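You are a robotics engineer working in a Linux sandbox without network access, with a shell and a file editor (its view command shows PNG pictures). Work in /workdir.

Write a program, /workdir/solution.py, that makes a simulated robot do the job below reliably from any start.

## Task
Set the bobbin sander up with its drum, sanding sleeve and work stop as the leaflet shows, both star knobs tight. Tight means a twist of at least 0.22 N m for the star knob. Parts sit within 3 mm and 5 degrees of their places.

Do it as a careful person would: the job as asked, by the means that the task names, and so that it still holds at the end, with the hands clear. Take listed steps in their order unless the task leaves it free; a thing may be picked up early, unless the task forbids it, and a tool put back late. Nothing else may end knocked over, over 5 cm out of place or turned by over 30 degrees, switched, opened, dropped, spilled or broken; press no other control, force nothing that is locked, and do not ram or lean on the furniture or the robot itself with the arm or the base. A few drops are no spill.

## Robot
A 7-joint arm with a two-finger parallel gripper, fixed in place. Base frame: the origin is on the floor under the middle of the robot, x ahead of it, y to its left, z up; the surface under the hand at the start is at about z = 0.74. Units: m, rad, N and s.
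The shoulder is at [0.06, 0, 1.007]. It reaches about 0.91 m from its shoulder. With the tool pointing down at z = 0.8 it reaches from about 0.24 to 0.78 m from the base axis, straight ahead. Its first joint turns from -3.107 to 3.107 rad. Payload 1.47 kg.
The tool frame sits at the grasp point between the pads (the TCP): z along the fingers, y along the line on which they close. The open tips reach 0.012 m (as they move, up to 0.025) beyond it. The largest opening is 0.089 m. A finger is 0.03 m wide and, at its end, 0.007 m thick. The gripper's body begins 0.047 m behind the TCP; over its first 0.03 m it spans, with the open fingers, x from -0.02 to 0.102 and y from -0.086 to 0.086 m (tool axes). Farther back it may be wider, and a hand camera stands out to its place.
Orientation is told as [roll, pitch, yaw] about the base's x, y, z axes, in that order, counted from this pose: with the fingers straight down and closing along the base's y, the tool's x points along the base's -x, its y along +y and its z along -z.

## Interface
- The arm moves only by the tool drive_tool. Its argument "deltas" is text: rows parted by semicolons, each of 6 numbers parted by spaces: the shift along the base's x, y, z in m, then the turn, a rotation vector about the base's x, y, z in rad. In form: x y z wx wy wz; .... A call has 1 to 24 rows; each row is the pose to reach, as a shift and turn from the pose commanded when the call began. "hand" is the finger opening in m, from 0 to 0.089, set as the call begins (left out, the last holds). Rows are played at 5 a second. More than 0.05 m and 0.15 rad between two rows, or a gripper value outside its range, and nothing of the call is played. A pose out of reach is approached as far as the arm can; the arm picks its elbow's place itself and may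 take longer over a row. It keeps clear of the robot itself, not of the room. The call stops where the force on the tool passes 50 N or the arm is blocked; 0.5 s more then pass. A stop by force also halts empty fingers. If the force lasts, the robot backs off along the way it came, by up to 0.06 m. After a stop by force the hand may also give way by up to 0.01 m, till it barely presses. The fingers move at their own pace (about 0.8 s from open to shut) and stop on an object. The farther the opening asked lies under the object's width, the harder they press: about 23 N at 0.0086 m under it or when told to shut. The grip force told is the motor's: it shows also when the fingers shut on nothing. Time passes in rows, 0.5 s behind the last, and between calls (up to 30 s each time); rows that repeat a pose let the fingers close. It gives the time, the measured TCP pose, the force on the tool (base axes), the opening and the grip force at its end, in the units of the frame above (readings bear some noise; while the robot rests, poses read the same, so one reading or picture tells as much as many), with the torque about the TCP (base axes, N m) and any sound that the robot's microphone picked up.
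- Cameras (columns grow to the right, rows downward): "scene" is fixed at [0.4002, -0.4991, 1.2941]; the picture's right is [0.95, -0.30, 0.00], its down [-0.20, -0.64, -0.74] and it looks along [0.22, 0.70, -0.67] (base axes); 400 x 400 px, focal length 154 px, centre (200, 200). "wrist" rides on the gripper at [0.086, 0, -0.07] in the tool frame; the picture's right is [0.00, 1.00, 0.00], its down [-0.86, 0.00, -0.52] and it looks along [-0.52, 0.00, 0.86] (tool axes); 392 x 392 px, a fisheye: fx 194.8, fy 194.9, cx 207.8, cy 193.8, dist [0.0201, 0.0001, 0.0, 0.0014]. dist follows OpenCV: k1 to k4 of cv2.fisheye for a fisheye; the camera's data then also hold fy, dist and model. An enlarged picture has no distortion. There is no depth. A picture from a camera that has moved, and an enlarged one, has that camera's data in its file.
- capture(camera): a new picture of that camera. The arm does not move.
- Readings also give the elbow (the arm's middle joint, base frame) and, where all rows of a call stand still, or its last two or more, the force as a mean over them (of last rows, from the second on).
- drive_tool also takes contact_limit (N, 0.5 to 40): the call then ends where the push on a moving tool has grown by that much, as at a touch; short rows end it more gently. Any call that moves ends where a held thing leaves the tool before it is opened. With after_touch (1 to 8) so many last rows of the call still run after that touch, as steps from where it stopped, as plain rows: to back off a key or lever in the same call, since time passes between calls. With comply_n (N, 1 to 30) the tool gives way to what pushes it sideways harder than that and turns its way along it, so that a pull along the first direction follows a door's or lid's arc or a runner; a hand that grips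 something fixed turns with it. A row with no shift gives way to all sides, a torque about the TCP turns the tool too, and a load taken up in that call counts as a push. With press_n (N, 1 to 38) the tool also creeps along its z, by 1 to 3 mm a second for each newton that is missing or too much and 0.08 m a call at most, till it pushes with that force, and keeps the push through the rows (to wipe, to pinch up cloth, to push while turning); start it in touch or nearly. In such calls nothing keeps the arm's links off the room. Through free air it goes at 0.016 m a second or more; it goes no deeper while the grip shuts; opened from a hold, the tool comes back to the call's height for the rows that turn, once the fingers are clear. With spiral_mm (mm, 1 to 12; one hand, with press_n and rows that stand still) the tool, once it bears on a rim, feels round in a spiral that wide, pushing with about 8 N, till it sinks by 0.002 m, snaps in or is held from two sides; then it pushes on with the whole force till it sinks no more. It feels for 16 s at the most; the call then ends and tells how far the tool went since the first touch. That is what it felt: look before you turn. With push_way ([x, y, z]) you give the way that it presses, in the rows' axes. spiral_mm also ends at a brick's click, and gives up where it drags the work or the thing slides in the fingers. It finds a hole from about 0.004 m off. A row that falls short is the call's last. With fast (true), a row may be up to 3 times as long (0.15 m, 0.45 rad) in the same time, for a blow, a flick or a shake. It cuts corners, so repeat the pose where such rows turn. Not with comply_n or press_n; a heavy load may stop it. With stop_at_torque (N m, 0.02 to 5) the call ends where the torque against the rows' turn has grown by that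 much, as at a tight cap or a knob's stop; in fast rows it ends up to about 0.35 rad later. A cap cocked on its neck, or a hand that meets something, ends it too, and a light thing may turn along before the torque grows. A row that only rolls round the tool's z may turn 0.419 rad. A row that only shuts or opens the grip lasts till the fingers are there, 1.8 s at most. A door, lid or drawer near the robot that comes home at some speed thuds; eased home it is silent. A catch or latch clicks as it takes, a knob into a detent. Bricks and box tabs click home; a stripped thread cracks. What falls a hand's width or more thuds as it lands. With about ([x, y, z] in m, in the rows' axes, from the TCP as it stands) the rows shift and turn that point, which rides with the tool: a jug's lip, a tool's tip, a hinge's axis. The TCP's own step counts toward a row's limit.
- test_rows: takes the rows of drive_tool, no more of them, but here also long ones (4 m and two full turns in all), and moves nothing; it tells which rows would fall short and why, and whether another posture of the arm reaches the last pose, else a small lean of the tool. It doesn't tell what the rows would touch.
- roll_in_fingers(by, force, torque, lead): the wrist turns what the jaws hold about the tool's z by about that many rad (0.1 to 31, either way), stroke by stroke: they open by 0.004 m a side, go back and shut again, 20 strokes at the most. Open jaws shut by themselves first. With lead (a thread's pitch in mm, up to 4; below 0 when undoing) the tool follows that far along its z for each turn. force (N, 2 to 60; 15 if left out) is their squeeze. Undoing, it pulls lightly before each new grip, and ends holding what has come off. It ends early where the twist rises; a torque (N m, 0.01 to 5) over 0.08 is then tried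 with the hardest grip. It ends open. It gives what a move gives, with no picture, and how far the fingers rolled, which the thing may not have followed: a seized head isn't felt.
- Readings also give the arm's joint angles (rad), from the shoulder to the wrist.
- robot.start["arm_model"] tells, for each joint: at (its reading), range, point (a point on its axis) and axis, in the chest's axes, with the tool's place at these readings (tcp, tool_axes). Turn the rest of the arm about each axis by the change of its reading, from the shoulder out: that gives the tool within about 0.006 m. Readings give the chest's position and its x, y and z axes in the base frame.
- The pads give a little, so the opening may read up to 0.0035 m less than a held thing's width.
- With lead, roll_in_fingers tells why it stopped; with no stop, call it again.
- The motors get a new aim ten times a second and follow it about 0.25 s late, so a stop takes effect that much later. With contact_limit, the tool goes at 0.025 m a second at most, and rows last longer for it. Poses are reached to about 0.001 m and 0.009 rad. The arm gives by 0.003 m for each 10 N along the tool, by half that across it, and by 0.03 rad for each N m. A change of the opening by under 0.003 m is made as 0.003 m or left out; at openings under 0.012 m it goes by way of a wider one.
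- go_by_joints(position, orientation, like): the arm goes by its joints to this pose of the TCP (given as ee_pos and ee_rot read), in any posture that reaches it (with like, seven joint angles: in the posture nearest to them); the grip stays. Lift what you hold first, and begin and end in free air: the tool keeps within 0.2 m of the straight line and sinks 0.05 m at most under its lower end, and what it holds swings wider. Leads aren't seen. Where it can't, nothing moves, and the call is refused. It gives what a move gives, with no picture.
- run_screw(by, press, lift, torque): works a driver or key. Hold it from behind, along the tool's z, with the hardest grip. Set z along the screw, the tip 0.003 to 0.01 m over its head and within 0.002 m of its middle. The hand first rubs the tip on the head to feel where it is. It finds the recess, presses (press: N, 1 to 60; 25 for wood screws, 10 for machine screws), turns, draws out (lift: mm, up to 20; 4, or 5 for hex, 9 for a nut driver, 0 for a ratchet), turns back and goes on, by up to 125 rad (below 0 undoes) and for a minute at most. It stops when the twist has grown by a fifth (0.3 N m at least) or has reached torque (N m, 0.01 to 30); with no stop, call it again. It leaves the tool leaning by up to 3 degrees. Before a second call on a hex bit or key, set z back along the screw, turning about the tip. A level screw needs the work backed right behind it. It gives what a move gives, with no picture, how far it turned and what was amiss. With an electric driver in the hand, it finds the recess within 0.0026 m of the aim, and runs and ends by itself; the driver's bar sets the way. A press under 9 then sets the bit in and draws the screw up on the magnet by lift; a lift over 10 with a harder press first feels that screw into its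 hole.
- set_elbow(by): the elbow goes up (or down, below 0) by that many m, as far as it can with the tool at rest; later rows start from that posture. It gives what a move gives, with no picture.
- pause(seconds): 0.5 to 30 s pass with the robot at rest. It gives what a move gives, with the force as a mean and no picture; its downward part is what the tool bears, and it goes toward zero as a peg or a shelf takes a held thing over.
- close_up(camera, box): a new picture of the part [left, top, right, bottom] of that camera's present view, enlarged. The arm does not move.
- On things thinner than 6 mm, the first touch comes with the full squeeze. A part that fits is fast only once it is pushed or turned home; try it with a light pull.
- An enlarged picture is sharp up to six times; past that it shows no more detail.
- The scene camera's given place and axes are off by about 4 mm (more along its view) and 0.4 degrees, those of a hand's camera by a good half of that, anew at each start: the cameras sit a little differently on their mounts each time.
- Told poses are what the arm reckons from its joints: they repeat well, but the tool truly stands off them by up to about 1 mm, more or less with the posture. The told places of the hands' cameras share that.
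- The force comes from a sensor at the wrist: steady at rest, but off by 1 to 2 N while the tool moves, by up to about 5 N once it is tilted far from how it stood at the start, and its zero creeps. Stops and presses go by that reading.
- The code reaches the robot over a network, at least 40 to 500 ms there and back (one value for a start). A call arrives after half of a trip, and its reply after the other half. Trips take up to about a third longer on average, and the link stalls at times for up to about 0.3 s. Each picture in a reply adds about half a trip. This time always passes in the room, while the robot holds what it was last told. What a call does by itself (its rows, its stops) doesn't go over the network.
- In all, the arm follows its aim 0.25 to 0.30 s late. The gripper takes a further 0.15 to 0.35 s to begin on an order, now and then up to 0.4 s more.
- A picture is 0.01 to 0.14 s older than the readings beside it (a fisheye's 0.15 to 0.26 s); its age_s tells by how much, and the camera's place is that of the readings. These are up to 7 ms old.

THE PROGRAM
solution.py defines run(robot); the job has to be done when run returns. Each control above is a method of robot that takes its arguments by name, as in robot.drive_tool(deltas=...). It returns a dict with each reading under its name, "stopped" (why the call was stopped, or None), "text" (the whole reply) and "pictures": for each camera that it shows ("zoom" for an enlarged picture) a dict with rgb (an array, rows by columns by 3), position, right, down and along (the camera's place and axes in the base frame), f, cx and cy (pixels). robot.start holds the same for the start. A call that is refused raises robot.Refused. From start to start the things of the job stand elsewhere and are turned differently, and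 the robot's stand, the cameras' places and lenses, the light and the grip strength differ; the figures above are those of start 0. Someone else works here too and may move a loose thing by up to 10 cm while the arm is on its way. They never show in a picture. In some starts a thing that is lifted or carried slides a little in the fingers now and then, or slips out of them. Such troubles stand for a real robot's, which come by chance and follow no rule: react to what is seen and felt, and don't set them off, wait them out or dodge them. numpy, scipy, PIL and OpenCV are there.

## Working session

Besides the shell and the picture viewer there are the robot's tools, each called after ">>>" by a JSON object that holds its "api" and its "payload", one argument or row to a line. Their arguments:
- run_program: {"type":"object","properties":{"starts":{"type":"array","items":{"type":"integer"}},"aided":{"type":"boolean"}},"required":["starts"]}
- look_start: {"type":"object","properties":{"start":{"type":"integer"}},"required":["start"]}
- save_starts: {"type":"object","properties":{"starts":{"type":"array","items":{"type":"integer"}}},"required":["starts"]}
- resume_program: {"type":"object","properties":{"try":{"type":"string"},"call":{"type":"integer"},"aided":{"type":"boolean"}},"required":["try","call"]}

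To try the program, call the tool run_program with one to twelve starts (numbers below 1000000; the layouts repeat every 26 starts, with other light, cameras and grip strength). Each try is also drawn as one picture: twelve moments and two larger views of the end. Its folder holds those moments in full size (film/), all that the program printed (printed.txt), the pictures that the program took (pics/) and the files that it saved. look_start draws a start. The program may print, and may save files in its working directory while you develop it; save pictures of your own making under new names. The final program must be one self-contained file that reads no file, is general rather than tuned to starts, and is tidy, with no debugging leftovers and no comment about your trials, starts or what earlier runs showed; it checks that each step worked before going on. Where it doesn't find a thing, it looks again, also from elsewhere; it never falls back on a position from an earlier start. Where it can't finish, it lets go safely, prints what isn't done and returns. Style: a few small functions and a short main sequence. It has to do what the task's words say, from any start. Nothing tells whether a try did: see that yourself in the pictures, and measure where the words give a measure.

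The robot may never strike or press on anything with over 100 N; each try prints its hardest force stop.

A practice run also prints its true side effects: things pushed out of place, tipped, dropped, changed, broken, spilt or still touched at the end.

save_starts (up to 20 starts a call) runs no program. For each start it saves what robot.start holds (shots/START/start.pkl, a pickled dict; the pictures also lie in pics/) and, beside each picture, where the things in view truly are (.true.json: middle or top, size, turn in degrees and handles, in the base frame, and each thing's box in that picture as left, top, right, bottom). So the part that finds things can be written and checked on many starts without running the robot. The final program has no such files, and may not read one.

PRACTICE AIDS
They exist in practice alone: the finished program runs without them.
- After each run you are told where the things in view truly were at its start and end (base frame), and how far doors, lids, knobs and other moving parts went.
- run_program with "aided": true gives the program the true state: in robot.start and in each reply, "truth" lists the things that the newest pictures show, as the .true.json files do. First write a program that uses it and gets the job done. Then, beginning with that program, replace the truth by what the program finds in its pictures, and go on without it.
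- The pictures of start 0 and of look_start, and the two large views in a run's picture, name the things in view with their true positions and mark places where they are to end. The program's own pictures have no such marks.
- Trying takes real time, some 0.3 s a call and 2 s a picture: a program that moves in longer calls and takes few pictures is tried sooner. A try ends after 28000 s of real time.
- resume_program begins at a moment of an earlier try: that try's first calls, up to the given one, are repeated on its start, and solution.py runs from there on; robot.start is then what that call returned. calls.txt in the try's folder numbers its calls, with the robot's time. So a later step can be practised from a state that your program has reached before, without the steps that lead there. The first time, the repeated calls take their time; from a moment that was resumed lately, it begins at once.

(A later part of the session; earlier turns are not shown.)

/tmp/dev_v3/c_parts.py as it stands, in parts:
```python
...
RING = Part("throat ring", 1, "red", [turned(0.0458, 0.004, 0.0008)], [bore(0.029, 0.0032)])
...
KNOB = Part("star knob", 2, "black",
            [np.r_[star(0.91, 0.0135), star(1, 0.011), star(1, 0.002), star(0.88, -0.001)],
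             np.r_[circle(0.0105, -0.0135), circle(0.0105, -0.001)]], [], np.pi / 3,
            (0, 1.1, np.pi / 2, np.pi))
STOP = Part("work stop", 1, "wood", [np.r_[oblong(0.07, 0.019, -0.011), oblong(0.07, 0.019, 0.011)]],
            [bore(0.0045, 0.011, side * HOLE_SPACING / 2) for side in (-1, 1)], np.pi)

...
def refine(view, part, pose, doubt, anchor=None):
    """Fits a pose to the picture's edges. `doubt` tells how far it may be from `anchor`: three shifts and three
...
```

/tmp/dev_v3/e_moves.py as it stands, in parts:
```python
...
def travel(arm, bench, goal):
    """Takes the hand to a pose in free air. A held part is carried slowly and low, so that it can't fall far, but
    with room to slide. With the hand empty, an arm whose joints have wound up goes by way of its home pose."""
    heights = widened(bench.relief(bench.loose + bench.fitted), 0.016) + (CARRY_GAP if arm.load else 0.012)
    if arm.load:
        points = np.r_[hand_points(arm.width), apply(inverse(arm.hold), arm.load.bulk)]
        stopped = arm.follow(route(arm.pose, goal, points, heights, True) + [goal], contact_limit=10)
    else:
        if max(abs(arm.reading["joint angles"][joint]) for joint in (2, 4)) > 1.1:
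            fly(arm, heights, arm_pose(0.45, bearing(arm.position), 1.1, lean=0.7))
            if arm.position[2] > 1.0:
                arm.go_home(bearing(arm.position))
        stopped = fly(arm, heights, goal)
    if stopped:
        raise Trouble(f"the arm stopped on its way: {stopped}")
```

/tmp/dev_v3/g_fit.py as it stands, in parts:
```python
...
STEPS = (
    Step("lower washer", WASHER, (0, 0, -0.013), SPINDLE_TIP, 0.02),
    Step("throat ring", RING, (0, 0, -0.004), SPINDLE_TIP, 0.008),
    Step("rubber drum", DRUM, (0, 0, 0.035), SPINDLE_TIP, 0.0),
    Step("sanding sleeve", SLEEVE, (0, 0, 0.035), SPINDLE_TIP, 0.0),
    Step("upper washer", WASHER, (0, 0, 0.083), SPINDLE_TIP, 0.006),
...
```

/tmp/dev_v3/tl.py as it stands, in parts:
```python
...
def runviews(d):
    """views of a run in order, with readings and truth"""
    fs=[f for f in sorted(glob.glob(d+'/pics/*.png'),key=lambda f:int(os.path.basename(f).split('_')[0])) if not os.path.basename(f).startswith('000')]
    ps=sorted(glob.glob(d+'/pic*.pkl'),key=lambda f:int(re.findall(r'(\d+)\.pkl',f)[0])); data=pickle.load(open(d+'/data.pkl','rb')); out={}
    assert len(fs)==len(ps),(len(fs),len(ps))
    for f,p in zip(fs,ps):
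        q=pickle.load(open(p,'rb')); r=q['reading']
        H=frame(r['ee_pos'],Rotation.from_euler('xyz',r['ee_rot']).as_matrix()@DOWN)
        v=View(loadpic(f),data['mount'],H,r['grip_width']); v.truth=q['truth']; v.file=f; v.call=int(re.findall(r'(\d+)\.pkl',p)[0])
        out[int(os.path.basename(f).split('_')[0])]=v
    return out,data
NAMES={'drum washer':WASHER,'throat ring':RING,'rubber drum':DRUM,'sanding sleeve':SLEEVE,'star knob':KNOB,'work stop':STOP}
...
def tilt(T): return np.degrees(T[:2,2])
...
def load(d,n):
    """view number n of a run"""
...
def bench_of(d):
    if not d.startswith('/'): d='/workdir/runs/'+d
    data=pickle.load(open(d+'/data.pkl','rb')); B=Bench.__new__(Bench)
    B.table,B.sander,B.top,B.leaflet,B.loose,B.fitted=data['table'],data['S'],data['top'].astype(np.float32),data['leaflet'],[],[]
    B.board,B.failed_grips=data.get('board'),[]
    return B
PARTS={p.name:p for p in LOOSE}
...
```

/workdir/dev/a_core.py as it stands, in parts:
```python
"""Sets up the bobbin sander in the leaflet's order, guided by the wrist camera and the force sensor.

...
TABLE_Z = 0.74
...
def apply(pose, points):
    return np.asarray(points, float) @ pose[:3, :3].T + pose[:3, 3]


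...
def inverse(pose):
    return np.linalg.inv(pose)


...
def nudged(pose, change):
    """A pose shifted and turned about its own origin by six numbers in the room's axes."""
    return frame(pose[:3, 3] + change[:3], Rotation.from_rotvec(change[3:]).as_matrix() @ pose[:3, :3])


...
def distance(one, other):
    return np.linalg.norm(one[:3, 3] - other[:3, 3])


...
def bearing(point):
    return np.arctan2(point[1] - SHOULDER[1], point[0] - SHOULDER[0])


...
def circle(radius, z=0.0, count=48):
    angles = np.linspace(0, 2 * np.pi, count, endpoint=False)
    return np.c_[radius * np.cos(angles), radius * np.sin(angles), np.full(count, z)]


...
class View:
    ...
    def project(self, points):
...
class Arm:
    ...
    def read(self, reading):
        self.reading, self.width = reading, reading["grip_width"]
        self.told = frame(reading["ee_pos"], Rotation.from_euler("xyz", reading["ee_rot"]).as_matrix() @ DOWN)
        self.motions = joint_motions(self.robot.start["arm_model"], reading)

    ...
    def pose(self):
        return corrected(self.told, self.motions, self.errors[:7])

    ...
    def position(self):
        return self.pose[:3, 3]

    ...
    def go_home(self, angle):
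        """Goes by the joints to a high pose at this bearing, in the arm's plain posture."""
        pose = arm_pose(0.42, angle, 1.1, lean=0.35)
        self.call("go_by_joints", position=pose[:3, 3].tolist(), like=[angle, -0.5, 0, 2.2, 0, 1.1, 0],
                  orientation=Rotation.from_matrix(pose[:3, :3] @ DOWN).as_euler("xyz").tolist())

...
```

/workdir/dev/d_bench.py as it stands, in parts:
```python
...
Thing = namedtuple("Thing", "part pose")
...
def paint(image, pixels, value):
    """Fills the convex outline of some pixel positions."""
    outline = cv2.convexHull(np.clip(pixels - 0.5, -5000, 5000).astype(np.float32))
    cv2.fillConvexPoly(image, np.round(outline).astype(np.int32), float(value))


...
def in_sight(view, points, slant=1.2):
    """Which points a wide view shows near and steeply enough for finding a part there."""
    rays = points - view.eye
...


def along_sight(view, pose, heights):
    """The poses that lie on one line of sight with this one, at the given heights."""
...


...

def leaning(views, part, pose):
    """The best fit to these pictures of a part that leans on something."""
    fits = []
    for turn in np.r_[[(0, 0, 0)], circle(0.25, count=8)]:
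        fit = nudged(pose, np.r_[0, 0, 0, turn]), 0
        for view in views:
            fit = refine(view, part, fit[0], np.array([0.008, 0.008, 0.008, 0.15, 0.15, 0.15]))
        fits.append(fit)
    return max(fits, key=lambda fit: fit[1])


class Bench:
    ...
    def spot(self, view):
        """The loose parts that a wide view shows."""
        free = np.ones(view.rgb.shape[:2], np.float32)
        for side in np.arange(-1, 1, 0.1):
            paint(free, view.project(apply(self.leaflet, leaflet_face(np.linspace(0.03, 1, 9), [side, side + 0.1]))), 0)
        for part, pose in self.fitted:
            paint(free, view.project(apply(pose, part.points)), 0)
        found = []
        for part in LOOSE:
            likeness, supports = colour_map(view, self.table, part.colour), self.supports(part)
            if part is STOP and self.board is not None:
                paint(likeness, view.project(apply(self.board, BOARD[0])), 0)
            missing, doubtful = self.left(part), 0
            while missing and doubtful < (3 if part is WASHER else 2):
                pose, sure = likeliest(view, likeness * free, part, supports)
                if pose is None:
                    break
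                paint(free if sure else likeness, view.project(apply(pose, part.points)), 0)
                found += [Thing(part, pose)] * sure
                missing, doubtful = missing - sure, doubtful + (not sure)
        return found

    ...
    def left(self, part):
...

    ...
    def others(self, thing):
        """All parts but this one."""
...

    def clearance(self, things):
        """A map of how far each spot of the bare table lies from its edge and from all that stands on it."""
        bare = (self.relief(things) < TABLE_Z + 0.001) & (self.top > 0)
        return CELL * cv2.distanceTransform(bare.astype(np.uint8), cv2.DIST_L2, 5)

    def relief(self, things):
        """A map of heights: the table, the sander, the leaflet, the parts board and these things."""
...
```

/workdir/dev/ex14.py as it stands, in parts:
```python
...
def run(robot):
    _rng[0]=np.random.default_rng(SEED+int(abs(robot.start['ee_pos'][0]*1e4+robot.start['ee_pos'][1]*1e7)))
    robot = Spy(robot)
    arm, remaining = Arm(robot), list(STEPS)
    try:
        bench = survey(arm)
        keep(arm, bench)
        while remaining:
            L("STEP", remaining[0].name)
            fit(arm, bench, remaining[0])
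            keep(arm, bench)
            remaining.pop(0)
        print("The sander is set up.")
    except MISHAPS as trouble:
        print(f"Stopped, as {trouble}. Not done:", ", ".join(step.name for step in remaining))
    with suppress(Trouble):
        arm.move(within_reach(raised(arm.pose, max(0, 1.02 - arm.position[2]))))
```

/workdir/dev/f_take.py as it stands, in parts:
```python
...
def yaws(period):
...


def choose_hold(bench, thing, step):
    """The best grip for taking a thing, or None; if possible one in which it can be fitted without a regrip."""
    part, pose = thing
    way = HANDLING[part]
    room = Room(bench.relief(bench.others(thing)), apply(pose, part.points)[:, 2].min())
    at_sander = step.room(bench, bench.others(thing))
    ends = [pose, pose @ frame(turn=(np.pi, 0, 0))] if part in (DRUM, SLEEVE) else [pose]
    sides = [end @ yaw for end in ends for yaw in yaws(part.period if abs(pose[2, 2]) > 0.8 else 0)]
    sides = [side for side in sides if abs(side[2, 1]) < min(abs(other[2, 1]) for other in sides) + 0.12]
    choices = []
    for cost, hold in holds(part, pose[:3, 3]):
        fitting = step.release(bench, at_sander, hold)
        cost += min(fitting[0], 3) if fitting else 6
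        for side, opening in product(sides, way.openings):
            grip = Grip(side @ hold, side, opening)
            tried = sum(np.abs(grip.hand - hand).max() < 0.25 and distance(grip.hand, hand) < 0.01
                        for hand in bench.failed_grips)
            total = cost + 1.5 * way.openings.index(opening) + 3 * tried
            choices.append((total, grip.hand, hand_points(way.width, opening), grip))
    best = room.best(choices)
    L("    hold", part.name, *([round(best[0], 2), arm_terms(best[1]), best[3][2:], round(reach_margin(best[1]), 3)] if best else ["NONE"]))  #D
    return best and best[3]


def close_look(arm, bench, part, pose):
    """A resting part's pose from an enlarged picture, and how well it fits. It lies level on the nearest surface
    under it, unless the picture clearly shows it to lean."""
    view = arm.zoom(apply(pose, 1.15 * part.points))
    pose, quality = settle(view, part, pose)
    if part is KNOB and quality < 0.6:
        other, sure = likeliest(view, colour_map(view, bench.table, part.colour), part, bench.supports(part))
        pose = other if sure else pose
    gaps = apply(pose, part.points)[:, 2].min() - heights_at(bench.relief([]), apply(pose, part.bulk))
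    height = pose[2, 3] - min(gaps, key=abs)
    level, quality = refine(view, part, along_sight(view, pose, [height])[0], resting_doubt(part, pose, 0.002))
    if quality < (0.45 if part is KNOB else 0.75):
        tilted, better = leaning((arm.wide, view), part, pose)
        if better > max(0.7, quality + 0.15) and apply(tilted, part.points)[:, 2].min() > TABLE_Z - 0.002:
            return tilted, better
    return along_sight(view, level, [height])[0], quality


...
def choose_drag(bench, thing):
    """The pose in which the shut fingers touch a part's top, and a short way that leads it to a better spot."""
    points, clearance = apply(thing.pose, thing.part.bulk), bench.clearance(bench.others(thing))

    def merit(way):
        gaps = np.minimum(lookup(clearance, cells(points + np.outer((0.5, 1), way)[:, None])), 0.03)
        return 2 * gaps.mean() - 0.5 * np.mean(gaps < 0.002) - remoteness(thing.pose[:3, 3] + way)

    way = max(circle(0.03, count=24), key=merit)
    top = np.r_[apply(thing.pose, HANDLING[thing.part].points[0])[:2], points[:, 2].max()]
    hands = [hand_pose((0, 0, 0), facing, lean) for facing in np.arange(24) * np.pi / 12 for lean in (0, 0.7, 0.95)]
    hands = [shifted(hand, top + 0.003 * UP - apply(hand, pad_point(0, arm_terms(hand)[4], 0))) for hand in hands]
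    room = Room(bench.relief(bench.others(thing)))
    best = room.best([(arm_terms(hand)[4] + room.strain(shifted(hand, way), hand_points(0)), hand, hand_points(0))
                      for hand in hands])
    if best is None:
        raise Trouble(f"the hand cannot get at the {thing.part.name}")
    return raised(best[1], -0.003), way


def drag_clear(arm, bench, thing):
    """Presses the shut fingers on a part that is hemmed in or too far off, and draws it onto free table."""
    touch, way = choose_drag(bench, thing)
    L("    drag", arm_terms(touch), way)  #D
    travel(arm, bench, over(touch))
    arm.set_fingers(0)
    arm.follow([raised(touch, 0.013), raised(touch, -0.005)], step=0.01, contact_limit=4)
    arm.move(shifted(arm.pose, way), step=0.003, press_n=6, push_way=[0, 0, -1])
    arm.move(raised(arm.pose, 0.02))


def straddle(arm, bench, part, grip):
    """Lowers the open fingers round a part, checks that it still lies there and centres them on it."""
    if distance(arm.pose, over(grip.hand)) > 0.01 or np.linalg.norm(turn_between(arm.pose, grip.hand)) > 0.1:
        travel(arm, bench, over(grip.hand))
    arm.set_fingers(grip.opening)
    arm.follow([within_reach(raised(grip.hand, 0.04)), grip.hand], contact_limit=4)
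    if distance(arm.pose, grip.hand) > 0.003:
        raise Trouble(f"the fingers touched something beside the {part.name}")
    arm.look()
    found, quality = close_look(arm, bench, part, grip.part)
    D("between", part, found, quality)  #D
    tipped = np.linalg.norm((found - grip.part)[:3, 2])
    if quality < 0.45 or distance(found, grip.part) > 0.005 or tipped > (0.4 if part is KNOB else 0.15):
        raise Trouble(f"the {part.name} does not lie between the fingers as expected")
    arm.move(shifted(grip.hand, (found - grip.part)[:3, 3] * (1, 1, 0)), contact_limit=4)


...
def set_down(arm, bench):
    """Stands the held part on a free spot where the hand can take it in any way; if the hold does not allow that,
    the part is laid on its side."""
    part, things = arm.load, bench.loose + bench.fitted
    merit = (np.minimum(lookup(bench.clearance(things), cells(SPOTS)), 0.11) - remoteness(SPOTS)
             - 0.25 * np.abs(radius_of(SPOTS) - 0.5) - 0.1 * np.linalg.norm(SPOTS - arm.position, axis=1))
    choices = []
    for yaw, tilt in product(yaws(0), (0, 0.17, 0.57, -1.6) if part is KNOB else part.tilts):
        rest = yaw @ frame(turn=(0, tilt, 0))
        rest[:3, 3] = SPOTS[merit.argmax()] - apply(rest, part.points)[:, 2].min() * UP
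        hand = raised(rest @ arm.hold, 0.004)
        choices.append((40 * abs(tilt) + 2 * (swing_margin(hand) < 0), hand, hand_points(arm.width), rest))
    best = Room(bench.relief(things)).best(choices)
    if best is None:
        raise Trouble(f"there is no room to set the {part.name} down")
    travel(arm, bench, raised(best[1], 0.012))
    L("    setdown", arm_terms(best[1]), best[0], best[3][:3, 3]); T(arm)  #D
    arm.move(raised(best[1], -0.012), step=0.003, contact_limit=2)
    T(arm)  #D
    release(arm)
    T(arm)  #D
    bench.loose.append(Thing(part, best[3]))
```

View /tmp/a.png

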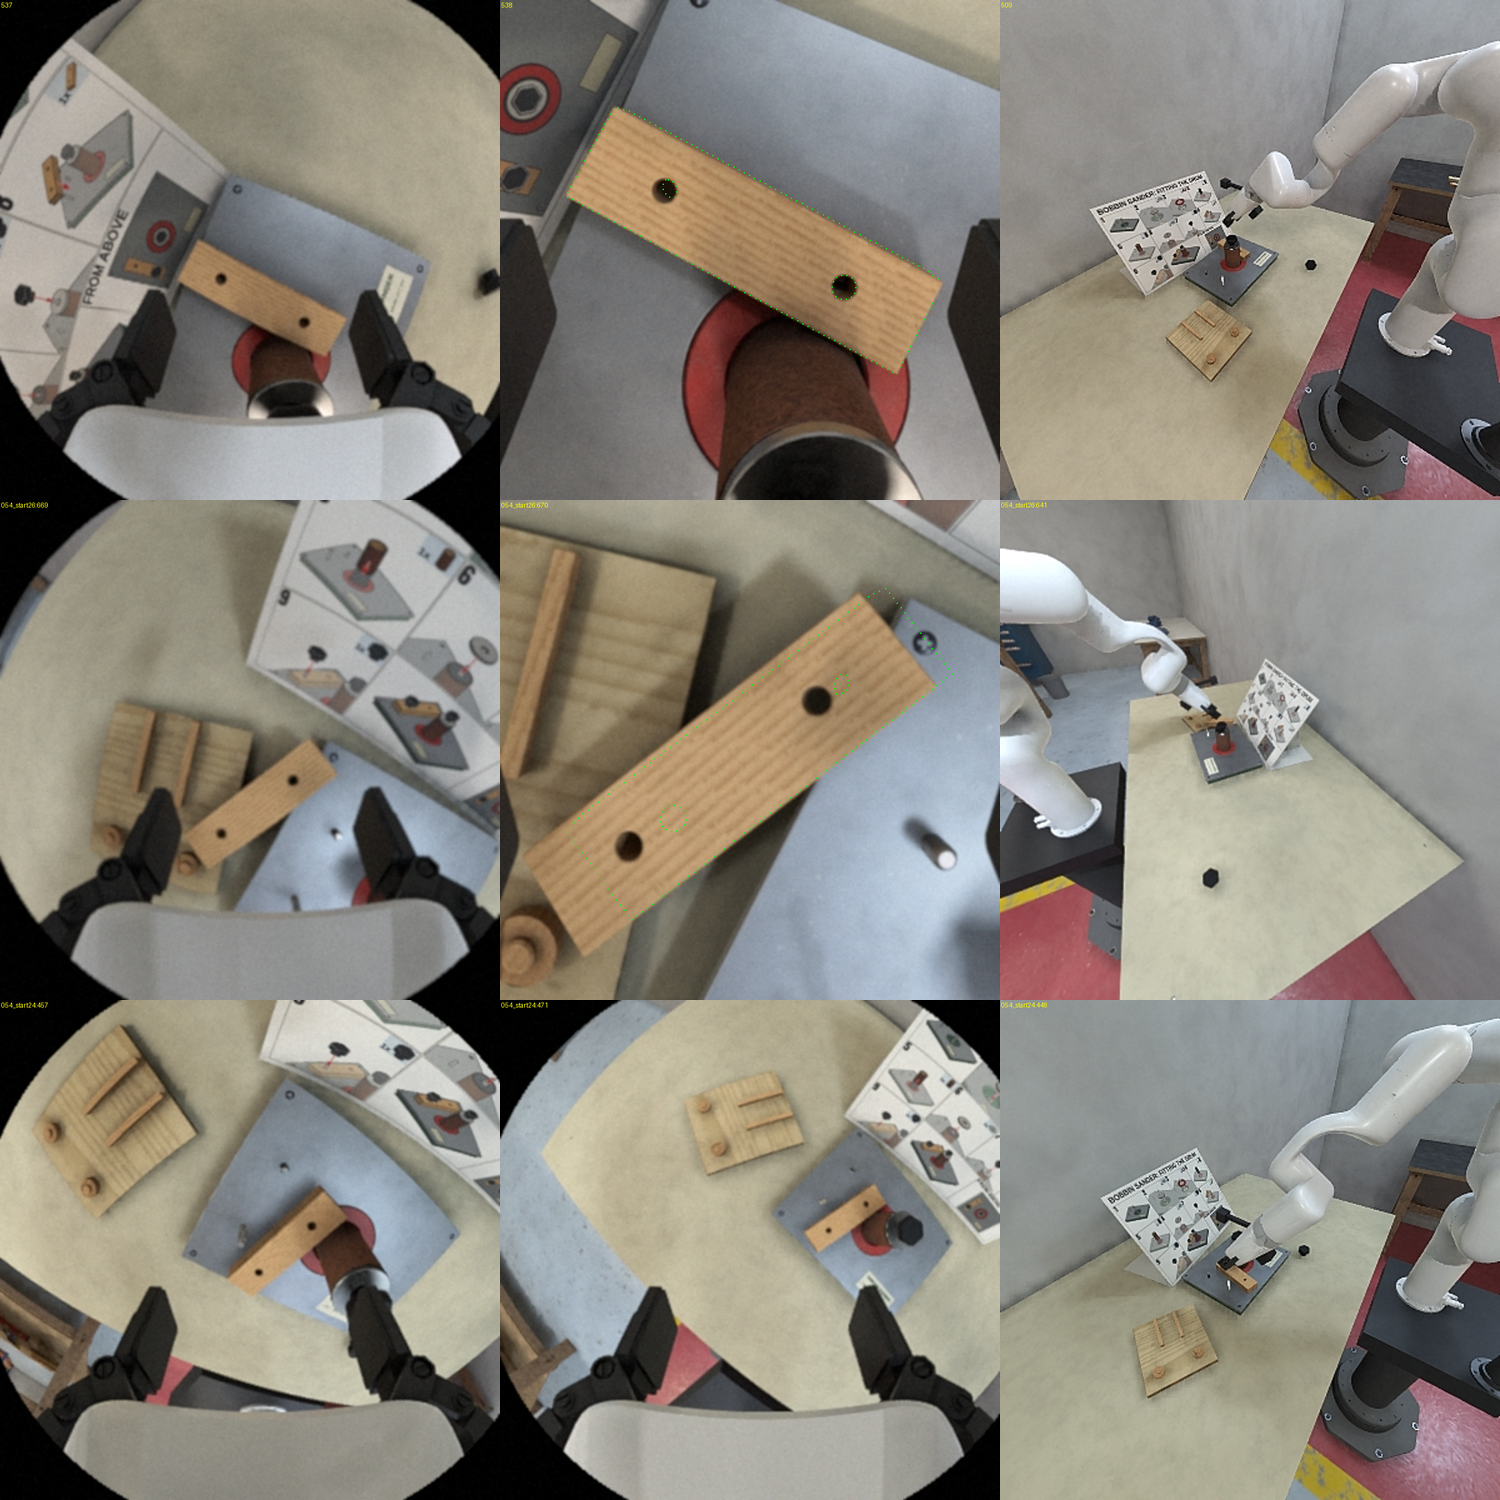

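```bash
cd /workdir; rm -rf /tmp/dev_v3b; cp -r dev /tmp/dev_v3b; python3 - <<'EOF'
import re
def sub(f,a,b):
    s=open('dev/'+f).read(); assert s.count(a)==1,(f,a,s.count(a)); open('dev/'+f,'w').write(s.replace(a,b))
sub('c_parts.py',"for side in (-1, 1)], np.pi)","for side in (-1, 1)], np.pi, (0, np.pi / 2))")
sub('d_bench.py','''        for part, pose in self.fitted:
            paint(free, view.project(apply(pose, part.points)), 0)
''','''        for part, pose in self.fitted:
            if part is not RING:
                paint(free, view.project(apply(pose, part.points)), 0)
''')
sub('d_bench.py','''    def clearance(self, things):
        """A map of how far each spot of the bare table lies from its edge and from all that stands on it."""
        bare = (self.relief(things) < TABLE_Z + 0.001) & (self.top > 0)
''','''    def clearance(self, things, floor=TABLE_Z):
        """A map of how far each spot of the surface at this height lies from its edge and from all that is on it."""
        bare = (np.abs(self.relief(things) - floor) < 0.002) & (self.top > 0)
''')
sub('d_bench.py','''    fits = []
    for turn in np.r_[[(0, 0, 0)], circle(0.25, count=8)]:
        fit = nudged(pose, np.r_[0, 0, 0, turn]), 0
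''','''    fits = []
    for guess, turn in product(along_sight(views[0], pose, pose[2, 3] + np.array(lifts)),
                               np.r_[[(0, 0, 0)], circle(0.25, count=8)]):
        fit = nudged(guess, np.r_[0, 0, 0, turn]), 0
''')
sub('d_bench.py','''def leaning(views, part, pose):
    """The best fit to these pictures of a part that leans on something."""''','''def leaning(views, part, pose, lifts=(0,)):
    """The best fit to these pictures of a part that leans on something, and may lie higher by one of `lifts`."""''')
sub('e_moves.py','''            if arm.position[2] > 1.0:
                arm.go_home(bearing(arm.position))
''','''            with suppress(Trouble):
                if arm.position[2] > 1.0:
                    arm.go_home(bearing(arm.position))
''')
EOF
cat > /tmp/lean.py <<'EOF'
exec(open('/workdir/dev/tl.py').read())
np.set_printoptions(precision=4,suppress=True)
import types
for run,n in [('054_start26',670),('054_start26',684),('054_start26',740)]:
    B=bench_of(run); w=load(run,n-1); z=load(run,n)
    q=pickle.load(open(glob.glob(f'/workdir/runs/{run}/note{n:03d}_*.pkl')[0],'rb')); part=PARTS[q['part']]
    print(q['true'])
    for lifts in [(0,),(0.012,),(0.024,),(-0.012,)]:
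        t=time.time(); p,s=leaning((w,z),part,q['pose'],lifts); print(lifts,p[:3,3],tilt(p),round(s,2),round(time.time()-t,1))
EOF
python3 /tmp/lean.py; grep -n "close\|unseen\|between" runs/054_start21/log.txt | grep washer | cut -c1-200; grep -n "close\|unseen\|between\|TROUBLE" runs/054_start26/log.txt | grep ring | cut -c1-200
```

```text
{'name': 'work stop', 'centre': [0.584, 0.284, 0.772], 'size': [0.038, 0.14, 0.022], 'yaw': 65.0, 'tilt': 169, 'foot_top_z': [0.752, 0.791]}
(0,) [0.585  0.2812 0.7556] [-7.7575 -7.217 ] 0.72 0.4
(0.012,) [0.5914 0.2796 0.7631] [-4.7885 -1.5848] 0.67 0.4
(0.024,) [0.5905 0.28   0.7709] [ 0.219  10.3708] 0.66 0.4
(-0.012,) [0.585  0.2811 0.7549] [-8.0523 -7.8909] 0.74 0.3
{'name': 'work stop', 'centre': [0.584, 0.284, 0.772], 'size': [0.038, 0.14, 0.022], 'yaw': 65.0, 'tilt': 169, 'foot_top_z': [0.752, 0.791]}
(0,) [0.5918 0.2783 0.7657] [ 3.5905 16.92  ] 0.66 0.4
(0.012,) [0.5924 0.2795 0.7648] [-4.4143 -0.5137] 0.66 0.4
(0.024,) [0.5943 0.279  0.767 ] [-3.6653  0.6605] 0.62 0.4
(-0.012,) [0.5855 0.2802 0.7514] [ -9.9863 -13.1239] 0.72 0.3
{'name': 'work stop', 'centre': [0.584, 0.284, 0.772], 'size': [0.038, 0.14, 0.022], 'yaw': 65.0, 'tilt': 169, 'foot_top_z': [0.752, 0.791]}
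(0,) [0.5826 0.2837 0.7705] [ 0.0567 10.3206] 0.93 0.3
(0.012,) [0.5837 0.2838 0.7662] [-4.1457  1.2558] 0.78 0.3
(0.024,) [0.5827 0.2837 0.7706] [ 0.1192 10.4372] 0.92 0.3
(-0.012,) [0.5848 0.2804 0.7561] [ 6.1471 23.361 ] 0.74 0.3
66:    close washer @41 [0.5777 0.3402 0.765 ] q=0.84 tilt=[ 0. -0.] | true [0.579, 0.341, 0.765] tilt 0 yaw -88.0 err=[-1.3 -0.8  0. ]
73:    between washer @46 [0.5782 0.3403 0.765 ] q=0.74 tilt=[-0. -0.] | true [0.579, 0.341, 0.765] tilt 0 yaw -88.0 err=[-0.8 -0.7  0. ]
111:    close washer @69 [0.58   0.2822 0.743 ] q=0.84 tilt=[ 0. -0.] | true [0.581, 0.282, 0.743] tilt 0 yaw -103.0 err=[-1.   0.2  0. ]
120:    between washer @76 [0.5807 0.2818 0.743 ] q=0.88 tilt=[ 0. -0.] | true [0.581, 0.282, 0.743] tilt 0 yaw -103.0 err=[-0.3 -0.2  0. ]
533:    close washer @338 [0.5744 0.4289 0.765 ] q=0.81 tilt=[0. 0.] | true [0.575, 0.429, 0.765] tilt 0 yaw -88.0 err=[-0.6 -0.1  0. ]
540:    between washer @343 [0.5745 0.4289 0.765 ] q=0.90 tilt=[0. 0.] | true [0.575, 0.429, 0.765] tilt 0 yaw -88.0 err=[-0.5 -0.1  0. ]
580:    close washer @367 [0.5874 0.2978 0.743 ] q=0.45 tilt=[ 0. -0.] | true [0.588, 0.299, 0.752] tilt 20 yaw -112.0 err=[-0.6 -1.2 -9. ]
601:    close washer @377 [0.5873 0.299  0.743 ] q=0.57 tilt=[-0.  0.] | true [0.588, 0.299, 0.752] tilt 20 yaw -112.0 err=[-0.7  0.  -9. ]
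611:    between washer @385 [0.5878 0.2998 0.7507] q=0.92 tilt=[  3.3 -20.8] | true [0.588, 0.299, 0.752] tilt 20 yaw -112.0 err=[-0.2  0.8 -1.3]
612:TROUBLE the washer does not lie between the fingers as expected
645:    close washer @404 [0.5877 0.298  0.743 ] q=0.41 tilt=[-0. -0.] | true [0.588, 0.299, 0.752] tilt 20 yaw -112.0 err=[-0.3 -1.  -9. ]
667:    close washer @416 [0.5876 0.2988 0.743 ] q=0.48 tilt=[-0.  0.] | true [0.588, 0.299, 0.752] tilt 20 yaw -112.0 err=[-0.4 -0.2 -9. ]
678:    between washer @425 [0.5878 0.2997 0.7507] q=0.94 tilt=[  3. -21.] | true [0.588, 0.299, 0.752] tilt 20 yaw -112.0 err=[-0.2  0.7 -1.3]
679:TROUBLE the washer does not lie between the fingers as expected
716:    close washer @444 [0.5874 0.2977 0.743 ] q=0.45 tilt=[-0. -0.] | true [0.588, 0.299, 0.752] tilt 20 yaw -112.0 err=[-0.6 -1.3 -9. ]
726:    between washer @452 [0.5878 0.297  0.743 ] q=0.08 tilt=[-0. -0.] | true [0.588, 0.299, 0.752] tilt 20 yaw -112.0 err=[-0.2 -2.  -9. ]
727:TROUBLE the washer does not lie between the fingers as expected
759:    close washer @470 [0.5872 0.2982 0.743 ] q=0.41 tilt=[ 0. -0.] | true [0.588, 0.299, 0.752] tilt 20 yaw -112.0 err=[-0.8 -0.8 -9. ]
780:    unseen washer @480 [0.5858 0.277  0.769 ] q=0.08 tilt=[-0. -0.] | true [0.588, 0.299, 0.752] tilt 20 yaw -112.0 err=[ -2.2 -22.   17. ]
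788:    close washer @485 [0.5873 0.297  0.743 ] q=0.53 tilt=[ 0. -0.] | true [0.588, 0.299, 0.752] tilt 20 yaw -112.0 err=[-0.7 -2.  -9. ]
827:    close washer @509 [0.6137 0.2827 0.743 ] q=0.83 tilt=[ 0. -0.] | true [0.614, 0.282, 0.743] tilt 0 yaw -111.0 err=[-0.3  0.7  0. ]
836:    between washer @516 [0.6141 0.2821 0.743 ] q=0.86 tilt=[ 0. -0.] | true [0.614, 0.282, 0.743] tilt 0 yaw -111.0 err=[0.1 0.1 0. ]
119:    close throat ring @71 [0.5771 0.3838 0.766 ] q=0.95 tilt=[ 0. -0.] | true [0.578, 0.384, 0.766] tilt 0 yaw -76.0 err=[-0.9 -0.2  0. ]
126:    between throat ring @76 [0.577  0.3838 0.766 ] q=0.86 tilt=[0.1 0. ] | true [0.578, 0.384, 0.766] tilt 0 yaw -76.0 err=[-1.  -0.2  0. ]
133:TROUBLE the throat ring was let go in practice
166:    close throat ring @99 [0.5765 0.3186 0.7596] q=0.95 tilt=[  3.  -11.3] | true [0.578, 0.319, 0.759] tilt 11 yaw -86.0 err=[-1.5 -0.4  0.6]
175:    between throat ring @106 [0.5751 0.3188 0.7531] q=0.87 tilt=[  3.  -11.4] | true [0.578, 0.319, 0.759] tilt 11 yaw -86.0 err=[-2.9 -0.2 -5.9]
176:TROUBLE the throat ring does not lie between the fingers as expected
213:    close throat ring @128 [0.5767 0.3189 0.7591] q=0.95 tilt=[  3.  -11.4] | true [0.578, 0.319, 0.759] tilt 11 yaw -86.0 err=[-1.3 -0.1  0.1]
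222:    between throat ring @135 [0.5773 0.3199 0.7532] q=0.85 tilt=[  3.  -11.4] | true [0.578, 0.319, 0.759] tilt 11 yaw -86.0 err=[-0.7  0.9 -5.8]
223:TROUBLE the throat ring does not lie between the fingers as expected
257:    close throat ring @157 [0.5767 0.3187 0.7597] q=0.93 tilt=[  3.  -11.4] | true [0.578, 0.319, 0.759] tilt 11 yaw -86.0 err=[-1.3 -0.3  0.7]
266:    between throat ring @164 [0.5748 0.3192 0.7532] q=0.78 tilt=[  2.9 -11.4] | true [0.578, 0.319, 0.759] tilt 11 yaw -86.0 err=[-3.2  0.2 -5.8]
267:TROUBLE the throat ring does not lie between the fingers as expected
302:    close throat ring @187 [0.5764 0.3185 0.7595] q=0.95 tilt=[  3.1 -11.4] | true [0.578, 0.319, 0.759] tilt 11 yaw -86.0 err=[-1.6 -0.5  0.5]
310:TROUBLE the throat ring had to be drawn clear
342:    close throat ring @212 [0.5874 0.3018 0.754 ] q=0.91 tilt=[  4.3 -13.4] | true [0.588, 0.301, 0.755] tilt 14 yaw -86.0 err=[-0.6  0.8 -1. ]
353:    between throat ring @221 [0.5873 0.3017 0.7549] q=0.85 tilt=[  4.2 -13.4] | true [0.588, 0.301, 0.755] tilt 14 yaw -86.0 err=[-0.7  0.7 -0.1]
```

```bash
cd /workdir; cat > /tmp/lean.py <<'EOF'
exec(open('/workdir/dev/tl.py').read())
np.set_printoptions(precision=4,suppress=True)
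def leaning2(views, part, pose, lifts, turns, rounds, passes):
    best=pose,0
    for _ in range(rounds):
        fits=[best]
        for guess, turn in product(along_sight(views[0], best[0], best[0][2, 3] + np.array(lifts)), turns):
            fit = nudged(guess, np.r_[0, 0, 0, turn]), 0
            for view in [views[i] for i in passes]:
                fit = refine(view, part, fit[0], np.array([0.008, 0.008, 0.008, 0.15, 0.15, 0.15]))
            fits.append(fit)
        best=max(fits, key=lambda fit: fit[1])
    return best
T1=np.r_[[(0, 0, 0)], circle(0.25, count=8)]
T2=np.r_[[(0, 0, 0)], circle(0.18, count=6), circle(0.36, count=8)]
cases=[('054_start26',n) for n in (670,684,697,710,725)]+[('054_start21',n) for n in (367,377,404,416,444,452,470,485)]
for run,n in cases:
    B=bench_of(run); w=load(run,n-1); z=load(run,n)
    q=pickle.load(open(glob.glob(f'/workdir/runs/{run}/note{n:03d}_*.pkl')[0],'rb')); part=PARTS[q['part']]
    print(run,n,q['true']['centre'],q['true']['tilt'])
    for name,a in dict(A=((0,.01,.02),T1,1,(0,1)),B=((0,.01,.02),T1,2,(0,1)),C=((0,.01,.02),T1,1,(0,0,1,1)),D=((0,.01,.02),T2,1,(0,1)),E=((0,.012),T1,3,(0,1))).items():
        t=time.time(); p,s=leaning2((w,z),part,q['pose'],*a); print('   ',name,(p[:3,3]-q['true']['centre'])*1000,tilt(p),round(s,2),round(time.time()-t,1))
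EOF
python3 /tmp/lean.py
```

```text
054_start26 670 [0.584, 0.284, 0.772] 169
    A [  0.9547  -2.7981 -16.3947] [-7.7575 -7.217 ] 0.72 0.7
    B [-1.2299 -0.4677 -1.4885] [ 0.0971 10.4437] 0.93 1.5
    C [  0.9353  -2.7937 -16.4449] [-7.8189 -7.192 ] 0.73 1.4
    D [-1.2403 -0.4966 -1.5902] [ 0.2659 10.4923] 0.92 1.5
    E [-1.2531 -0.5084 -1.459 ] [ 0.198  10.7291] 0.93 1.7
054_start26 684 [0.584, 0.284, 0.772] 169
    A [ 8.4319 -4.5574 -7.6133] [-4.4015 -0.8337] 0.67 0.7
    B [ 8.4319 -4.5574 -7.6133] [-4.4015 -0.8337] 0.67 1.3
    C [ 8.291  -4.3747 -6.9163] [-4.3888 -0.3104] 0.66 1.4
    D [  1.4399  -3.7717 -20.4123] [ -9.9516 -13.0595] 0.71 1.1
    E [-1.2191 -0.2747 -1.1989] [ 0.1099 10.3709] 0.92 1.4
054_start26 697 [0.584, 0.284, 0.772] 169
    A [ 5.6815 -4.3615 -2.9354] [ 2.4261 14.6302] 0.69 0.7
    B [-0.1243 -0.8265 -0.4753] [2.0921 9.9042] 0.69 1.4
    C [ 5.5553 -4.2466 -2.5189] [ 2.1658 14.4663] 0.68 1.4
    D [-1.5038 -0.3293 -1.5079] [ 0.1863 10.5797] 0.93 1.2
    E [ 5.646  -4.3347 -2.863 ] [ 2.3115 14.6181] 0.68 1.4
054_start26 710 [0.584, 0.284, 0.772] 169
    A [-1.3301 -0.2575 -1.432 ] [ 0.008  10.3854] 0.93 0.7
    B [-1.3295 -0.2905 -1.3698] [ 0.0743 10.5971] 0.93 1.4
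    C [-1.3203 -0.2592 -1.3843] [-0.0037 10.4172] 0.93 1.4
    D [-1.3143 -0.2601 -1.4527] [ 0.042  10.3252] 0.93 1.2
    E [-1.3251 -0.2906 -1.3681] [ 0.0787 10.5904] 0.93 1.4
054_start26 725 [0.584, 0.284, 0.772] 169
    A [ 6.0984 -4.4201 -3.672 ] [ 2.8312 15.2439] 0.68 0.7
    B [ 0.4993 -0.8461 -0.0054] [ 2.4392 10.2574] 0.7 1.4
    C [ 6.4684 -4.8337 -5.6285] [ 3.33   16.3552] 0.68 1.4
    D [-1.0778 -0.2512 -1.3486] [ 0.2511 10.5347] 0.92 1.2
    E [-1.0682 -0.1943 -1.2701] [ 0.0428 10.3181] 0.93 1.4
054_start21 367 [0.588, 0.299, 0.752] 20
    A [-0.528   0.7111 -1.8231] [ 1.2601 26.9722] 0.83 0.9
    B [-0.5144  0.7464 -1.3734] [ 1.2893 27.3663] 0.85 1.4
    C [-0.5154  0.7178 -1.7254] [-0.1582 27.2371] 0.79 1.2
    D [-0.5208  0.716  -1.572 ] [ 1.652  27.1932] 0.84 1.0
    E [-0.4224 -1.0665 -2.2883] [  1.8421 -22.0122] 0.82 1.2
054_start21 377 [0.588, 0.299, 0.752] 20
    A [-0.2395 -0.7318 -2.0406] [  3.6564 -21.0777] 0.82 0.5
    B [-0.2178 -0.759  -2.0355] [  4.0985 -21.257 ] 0.83 1.1
    C [-0.2336 -0.7341 -2.0494] [  3.6959 -21.11  ] 0.83 1.1
    D [-0.227  -0.7351 -2.0677] [  4.1187 -20.997 ] 0.83 0.9
    E [-0.207  -0.7348 -2.0801] [  4.1105 -21.016 ] 0.83 1.1
054_start21 404 [0.588, 0.299, 0.752] 20
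    A [ 0.0183  0.6301 -2.5431] [ 0.6771 26.5947] 0.81 0.6
    B [ 0.0143  0.6997 -1.8917] [ 0.1287 27.1279] 0.82 1.1
    C [ 0.0242  0.687  -1.973 ] [ 0.243  27.1009] 0.81 1.1
    D [ 0.0167  0.6065 -2.7122] [ 0.8471 26.4229] 0.81 0.9
    E [ 0.0378  0.6977 -1.704 ] [ 0.8127 27.3279] 0.82 1.1
054_start21 416 [0.588, 0.299, 0.752] 20
    A [-0.1585 -0.8406 -2.2431] [  3.1753 -21.31  ] 0.81 0.5
    B [-0.149  -0.8717 -2.0169] [  3.3899 -21.6952] 0.81 1.1
    C [-0.1669 -0.8781 -2.0146] [  3.0257 -21.8143] 0.8 1.1
    D [-0.4519  0.5531 -1.1081] [-0.2675 20.0109] 0.82 0.9
    E [-0.149  -0.8717 -2.0169] [  3.3899 -21.6952] 0.81 1.0
054_start21 444 [0.588, 0.299, 0.752] 20
    A [-0.6813  0.5102 -1.893 ] [ 1.1906 27.1459] 0.75 0.5
    B [-0.7064  0.67   -0.1348] [ 1.0981 28.4492] 0.82 1.0
    C [-0.3662 -1.3518 -4.1178] [  3.3559 -20.5918] 0.75 1.0
    D [-0.6781  0.5534 -1.4434] [ 1.3558 27.5222] 0.78 0.9
    E [-0.3977 -1.3337 -3.687 ] [  2.9751 -20.9313] 0.75 1.0
054_start21 452 [0.588, 0.299, 0.752] 20
    A [-0.359   0.6897 -3.0922] [2.3225 1.261 ] 0.44 0.6
    B [-0.2558  0.651  -1.2332] [  2.9723 -20.828 ] 0.93 1.2
    C [-0.259   0.6538 -1.2311] [  2.8774 -20.8051] 0.92 1.2
    D [ 0.1668 -0.1217 -2.8534] [  4.2062 -37.1489] 0.55 1.0
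    E [-0.2563  0.6686 -1.2718] [  2.9636 -21.0589] 0.92 1.3
054_start21 470 [0.588, 0.299, 0.752] 20
    A [-0.3802  0.8724 -1.9789] [ 0.2322 26.9949] 0.81 0.5
    B [-0.3747  0.8753 -1.873 ] [ 0.3066 27.0951] 0.82 1.1
    C [-0.3763  0.8781 -1.8555] [ 0.4365 27.1108] 0.82 1.1
    D [-0.3909  0.7921 -2.6158] [ 1.1129 26.4927] 0.82 0.9
    E [-0.3693  0.9079 -1.4921] [ 0.4152 27.4424] 0.82 1.1
054_start21 485 [0.588, 0.299, 0.752] 20
    A [-0.538  -1.501  -5.7581] [ -0.0436 -20.4989] 0.82 0.5
    B [-0.538  -1.501  -5.7581] [ -0.0436 -20.4989] 0.82 1.1
    C [-0.3634  0.5316 -3.0706] [-0.7195 29.8798] 0.8 1.1
    D [-0.3773  0.511  -3.3155] [-0.6393 29.7411] 0.79 0.9
    E [-0.3643  0.5485 -3.0388] [-0.8971 29.9378] 0.8 1.1
```

```bash
cd /workdir; python3 - <<'EOF'
def sub(f,a,b):
    s=open('dev/'+f).read(); assert s.count(a)==1,(f,a,s.count(a)); open('dev/'+f,'w').write(s.replace(a,b))
sub('f_take.py','''        tilted, better = leaning((arm.wide, view), part, pose)
''','''        tilted = pose
        for _ in range(2):
            tilted, better = leaning((arm.wide, view), part, tilted, (0, 0.01, 0.02))
''')
sub('f_take.py','''    if quality < 0.45 or distance(found, grip.part) > 0.005 or tipped > (0.4 if part is KNOB else 0.15):
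''','''    moved = np.linalg.norm((found - grip.part)[:3, 3] * (1, 1, 0.5))
    if quality < 0.45 or moved > 0.005 or tipped > (0.4 if part is KNOB else 0.15):
''')
sub('f_take.py','''def choose_hold(bench, thing, step):
    """The best grip for taking a thing, or None; if possible one in which it can be fitted without a regrip."""
    part, pose = thing
''','''def on_edge(thing):
    """Whether this is the work stop lying on its narrow side."""
    return thing.part is STOP and abs(thing.pose[2, 2]) < 0.8


def choose_hold(bench, thing, step):
    """The best grip for taking a thing, or None; if possible one in which it can be fitted without a regrip."""
    if on_edge(thing):
        return None
    part, pose = thing
''')
sub('f_take.py','''    """The pose in which the shut fingers touch a part's top, and a short way that leads it to a better spot."""
    points, clearance = apply(thing.pose, thing.part.bulk), bench.clearance(bench.others(thing))
''','''    """The pose in which the shut fingers touch a part's top, and a short way that leads it to a better spot or tips
    it onto its face."""
    points, plate = apply(thing.pose, thing.part.bulk), bench.sander[2, 3]
    clearance = bench.clearance(bench.others(thing), plate if points[:, 2].min() > plate - 0.002 else TABLE_Z)
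''')
sub('f_take.py','''    way = max(circle(0.03, count=24), key=merit)
''','''    ways = np.outer((0.03, -0.03), thing.pose[:3, 2] * (1, 1, 0)) if on_edge(thing) else circle(0.03, count=24)
    way = max(ways, key=merit)
''')
sub('f_take.py','''    for yaw, tilt in product(yaws(0), (0, 0.17, 0.57, -1.6) if part is KNOB else part.tilts):
''','''    for yaw, tilt in product(yaws(0), {KNOB: (0, 0.17, 0.57, -1.6), STOP: (0,)}.get(part, part.tilts)):
''')
sub('f_take.py','''    """Presses the shut fingers on a part that is hemmed in or too far off, and draws it onto free table."""''','''    """Presses the shut fingers on a part that cannot be gripped as it lies, and draws it clear."""''')
EOF
cat > /tmp/atest.py <<'EOF'
import sys
src=open('/workdir/dev/tl.py').read().replace("/workdir/dev",sys.argv[1]); exec(src)
np.set_printoptions(precision=3,suppress=True)
LOG=[]
def L(*a): LOG.append(a)
from collections import Counter
res=Counter()
for r in sys.argv[2:]:
    d='/workdir/runs/'+r; B=bench_of(r); seen_keys=set()
    for f in sorted(glob.glob(d+'/pic*.pkl'),key=lambda f:int(re.findall(r'(\d+)\.pkl',f)[0])):
        n=int(re.findall(r'(\d+)\.pkl',f)[0])
        q=pickle.load(open(f,'rb'))
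        if q['camera']!='wrist' or q['pic'].get('model')!='fisheye' or q['reading']['grip_width']<0.085 or n<28 or not q['truth']: continue
        key=(tuple(np.round(q['reading']['ee_pos'],2)),tuple(sorted(tuple(np.round(t['centre'],2)) for t in q['truth'])))
        if key in seen_keys: continue
        seen_keys.add(key)
        v=load(r,n)
        last=-1
        for i,s in enumerate(STEPS):
            seat=B.sander@s.seat
            if any(NAMES.get(t['name']) is s.part and np.linalg.norm(t['centre']-seat[:3,3])<0.011 for t in v.truth): last=i
        B.fitted=[Thing(s.part,B.sander@s.seat) for s in STEPS[:last+1]]
        if last>=7: continue
        found=B.spot(v); res['n']+=1
        for name,part in NAMES.items():
            if not B.left(part): continue
            got=[t for t in found if t.part is part]
            true=[t for t in v.truth if t['name']==name]
            for g in got:
                t=min(true,key=lambda t:np.linalg.norm(g.pose[:3,3]-t['centre'])) if true else None
                e=np.linalg.norm(g.pose[:3,3]-t['centre']) if t else 9
                if e>0.025: res[name,'false']+=1; print('FALSE',name,r,n,g.pose[:3,3],round(g.pose[2,2],1),'in sander',apply(inverse(B.sander),g.pose[:3,3]),last,[a[3:] for a in LOG if a[1]==part.name and np.allclose(a[2],g.pose[:3,3])][-1:])
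                elif part is STOP and abs(abs(g.pose[2,2])-abs(np.cos(np.radians(t['tilt']))))>0.5: res[name,'tilt']+=1; print('TILT',r,n,g.pose[:3,3],t['centre'],t['tilt'],[a[3:] for a in LOG if a[1]==part.name])
                else: res[name,'hit']+=1
            for t in true:
                if any(np.linalg.norm(p[:3,3]-t['centre'])<0.012 for k,p in B.fitted): continue
                if in_sight(v,np.array(t['centre'])) and not any(np.linalg.norm(g.pose[:3,3]-t['centre'])<0.025 for g in got):
                    res[name,'miss']+=1; print('miss',name,r,n,t['centre'],t['tilt'],apply(inverse(B.sander),t['centre']))
        LOG.clear(); sys.stdout.flush()
print(sorted(res.items(),key=str))
EOF
ls runs | grep -E "^0(3[5-9]|4|5)" | while read r; do n=$(ls runs/$r/pic*.pkl 2>/dev/null | wc -l); [ $n -gt 0 ] && echo -n "$r:$n "; done; echo
(timeout 3000 python3 /tmp/atest.py /workdir/dev 054_start2{0,1,2,3,4,5,6,7} > /tmp/a_new.txt 2>&1; timeout 3000 python3 /tmp/atest.py /tmp/dev_v3b 054_start2{0,1,2,3,4,5,6,7} > /tmp/a_old.txt 2>&1; tail -1 /tmp/a_new.txt /tmp/a_old.txt)
```

```text
037_start1015:132 037_start1031:109 037_start1039:231 037_start1081:108 037_start1085:133 037_start1093:107 037_start1094:118 037_start31:98 038_start1039:6 044_start1015:45 045_start1039:33 047_start36:189 047_start41:120 048_start36:126 049_start36:46 050_start36:50 052_start49:10 053_start49:11 054_start20:236 054_start21:231 054_start22:728 054_start23:353 054_start24:339 054_start25:200 054_start26:299 054_start27:377 
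Still running in the background as job /tmp/bash_jobs.1000/5ec1f9d4fd0e (pid 14082).
```

```bash
cd /workdir; tail -n 1 /tmp/a_old.txt; tail -n 1 /tmp/a_new.txt; diff <(cut -c1-210 /tmp/a_old.txt) <(cut -c1-210 /tmp/a_new.txt) | grep '^[<>]' | head -120
```

```text
[('n', 389), (('drum washer', 'false'), 5), (('drum washer', 'hit'), 94), (('drum washer', 'miss'), 12), (('rubber drum', 'false'), 1), (('rubber drum', 'hit'), 47), (('sanding sleeve', 'hit'), 41), (('sanding sleeve', 'miss'), 2), (('star knob', 'hit'), 197), (('star knob', 'miss'), 3), (('throat ring', 'hit'), 55), (('throat ring', 'miss'), 13), (('work stop', 'false'), 2), (('work stop', 'hit'), 89), (('work stop', 'miss'), 56), (('work stop', 'tilt'), 2)]
[('n', 389), (('drum washer', 'false'), 5), (('drum washer', 'hit'), 94), (('drum washer', 'miss'), 12), (('rubber drum', 'false'), 1), (('rubber drum', 'hit'), 47), (('sanding sleeve', 'hit'), 41), (('sanding sleeve', 'miss'), 2), (('star knob', 'hit'), 197), (('star knob', 'miss'), 3), (('throat ring', 'hit'), 55), (('throat ring', 'miss'), 13), (('work stop', 'false'), 2), (('work stop', 'hit'), 108), (('work stop', 'miss'), 38), (('work stop', 'tilt'), 2)]
< miss work stop 054_start22 572 [0.641, -0.157, 0.759] 90 [ 0.086 -0.217 -0.007]
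< miss work stop 054_start22 582 [0.641, -0.157, 0.759] 90 [ 0.086 -0.217 -0.007]
< miss work stop 054_start23 525 [0.645, 0.008, 0.777] 0 [ 0.04  -0.052  0.011]
< miss work stop 054_start23 641 [0.658, 0.028, 0.777] 0 [ 0.053 -0.032  0.011]
< miss work stop 054_start23 646 [0.658, 0.028, 0.777] 0 [ 0.053 -0.032  0.011]
< miss work stop 054_start23 654 [0.658, 0.028, 0.777] 0 [ 0.053 -0.032  0.011]
< miss work stop 054_start23 680 [0.658, 0.028, 0.777] 0 [ 0.053 -0.032  0.011]
< miss work stop 054_start24 457 [0.525, 0.266, 0.777] 0 [-0.029  0.055  0.011]
< miss work stop 054_start24 471 [0.525, 0.266, 0.777] 0 [-0.029  0.055  0.011]
< miss work stop 054_start24 475 [0.525, 0.266, 0.777] 0 [-0.029  0.055  0.011]
< miss work stop 054_start24 485 [0.525, 0.266, 0.777] 0 [-0.029  0.055  0.011]
< miss work stop 054_start24 533 [0.525, 0.266, 0.777] 0 [-0.029  0.055  0.011]
< miss work stop 054_start27 607 [0.358, 0.331, 0.759] 90 [-0.168  0.02  -0.007]
< miss work stop 054_start27 610 [0.358, 0.331, 0.759] 90 [-0.168  0.02  -0.007]
< miss work stop 054_start27 614 [0.358, 0.331, 0.759] 90 [-0.168  0.02  -0.007]
< miss work stop 054_start27 637 [0.358, 0.331, 0.759] 90 [-0.168  0.02  -0.007]
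< miss work stop 054_start27 678 [0.358, 0.331, 0.759] 90 [-0.168  0.02  -0.007]
< miss work stop 054_start27 851 [0.358, 0.331, 0.759] 90 [-0.168  0.02  -0.007]
```

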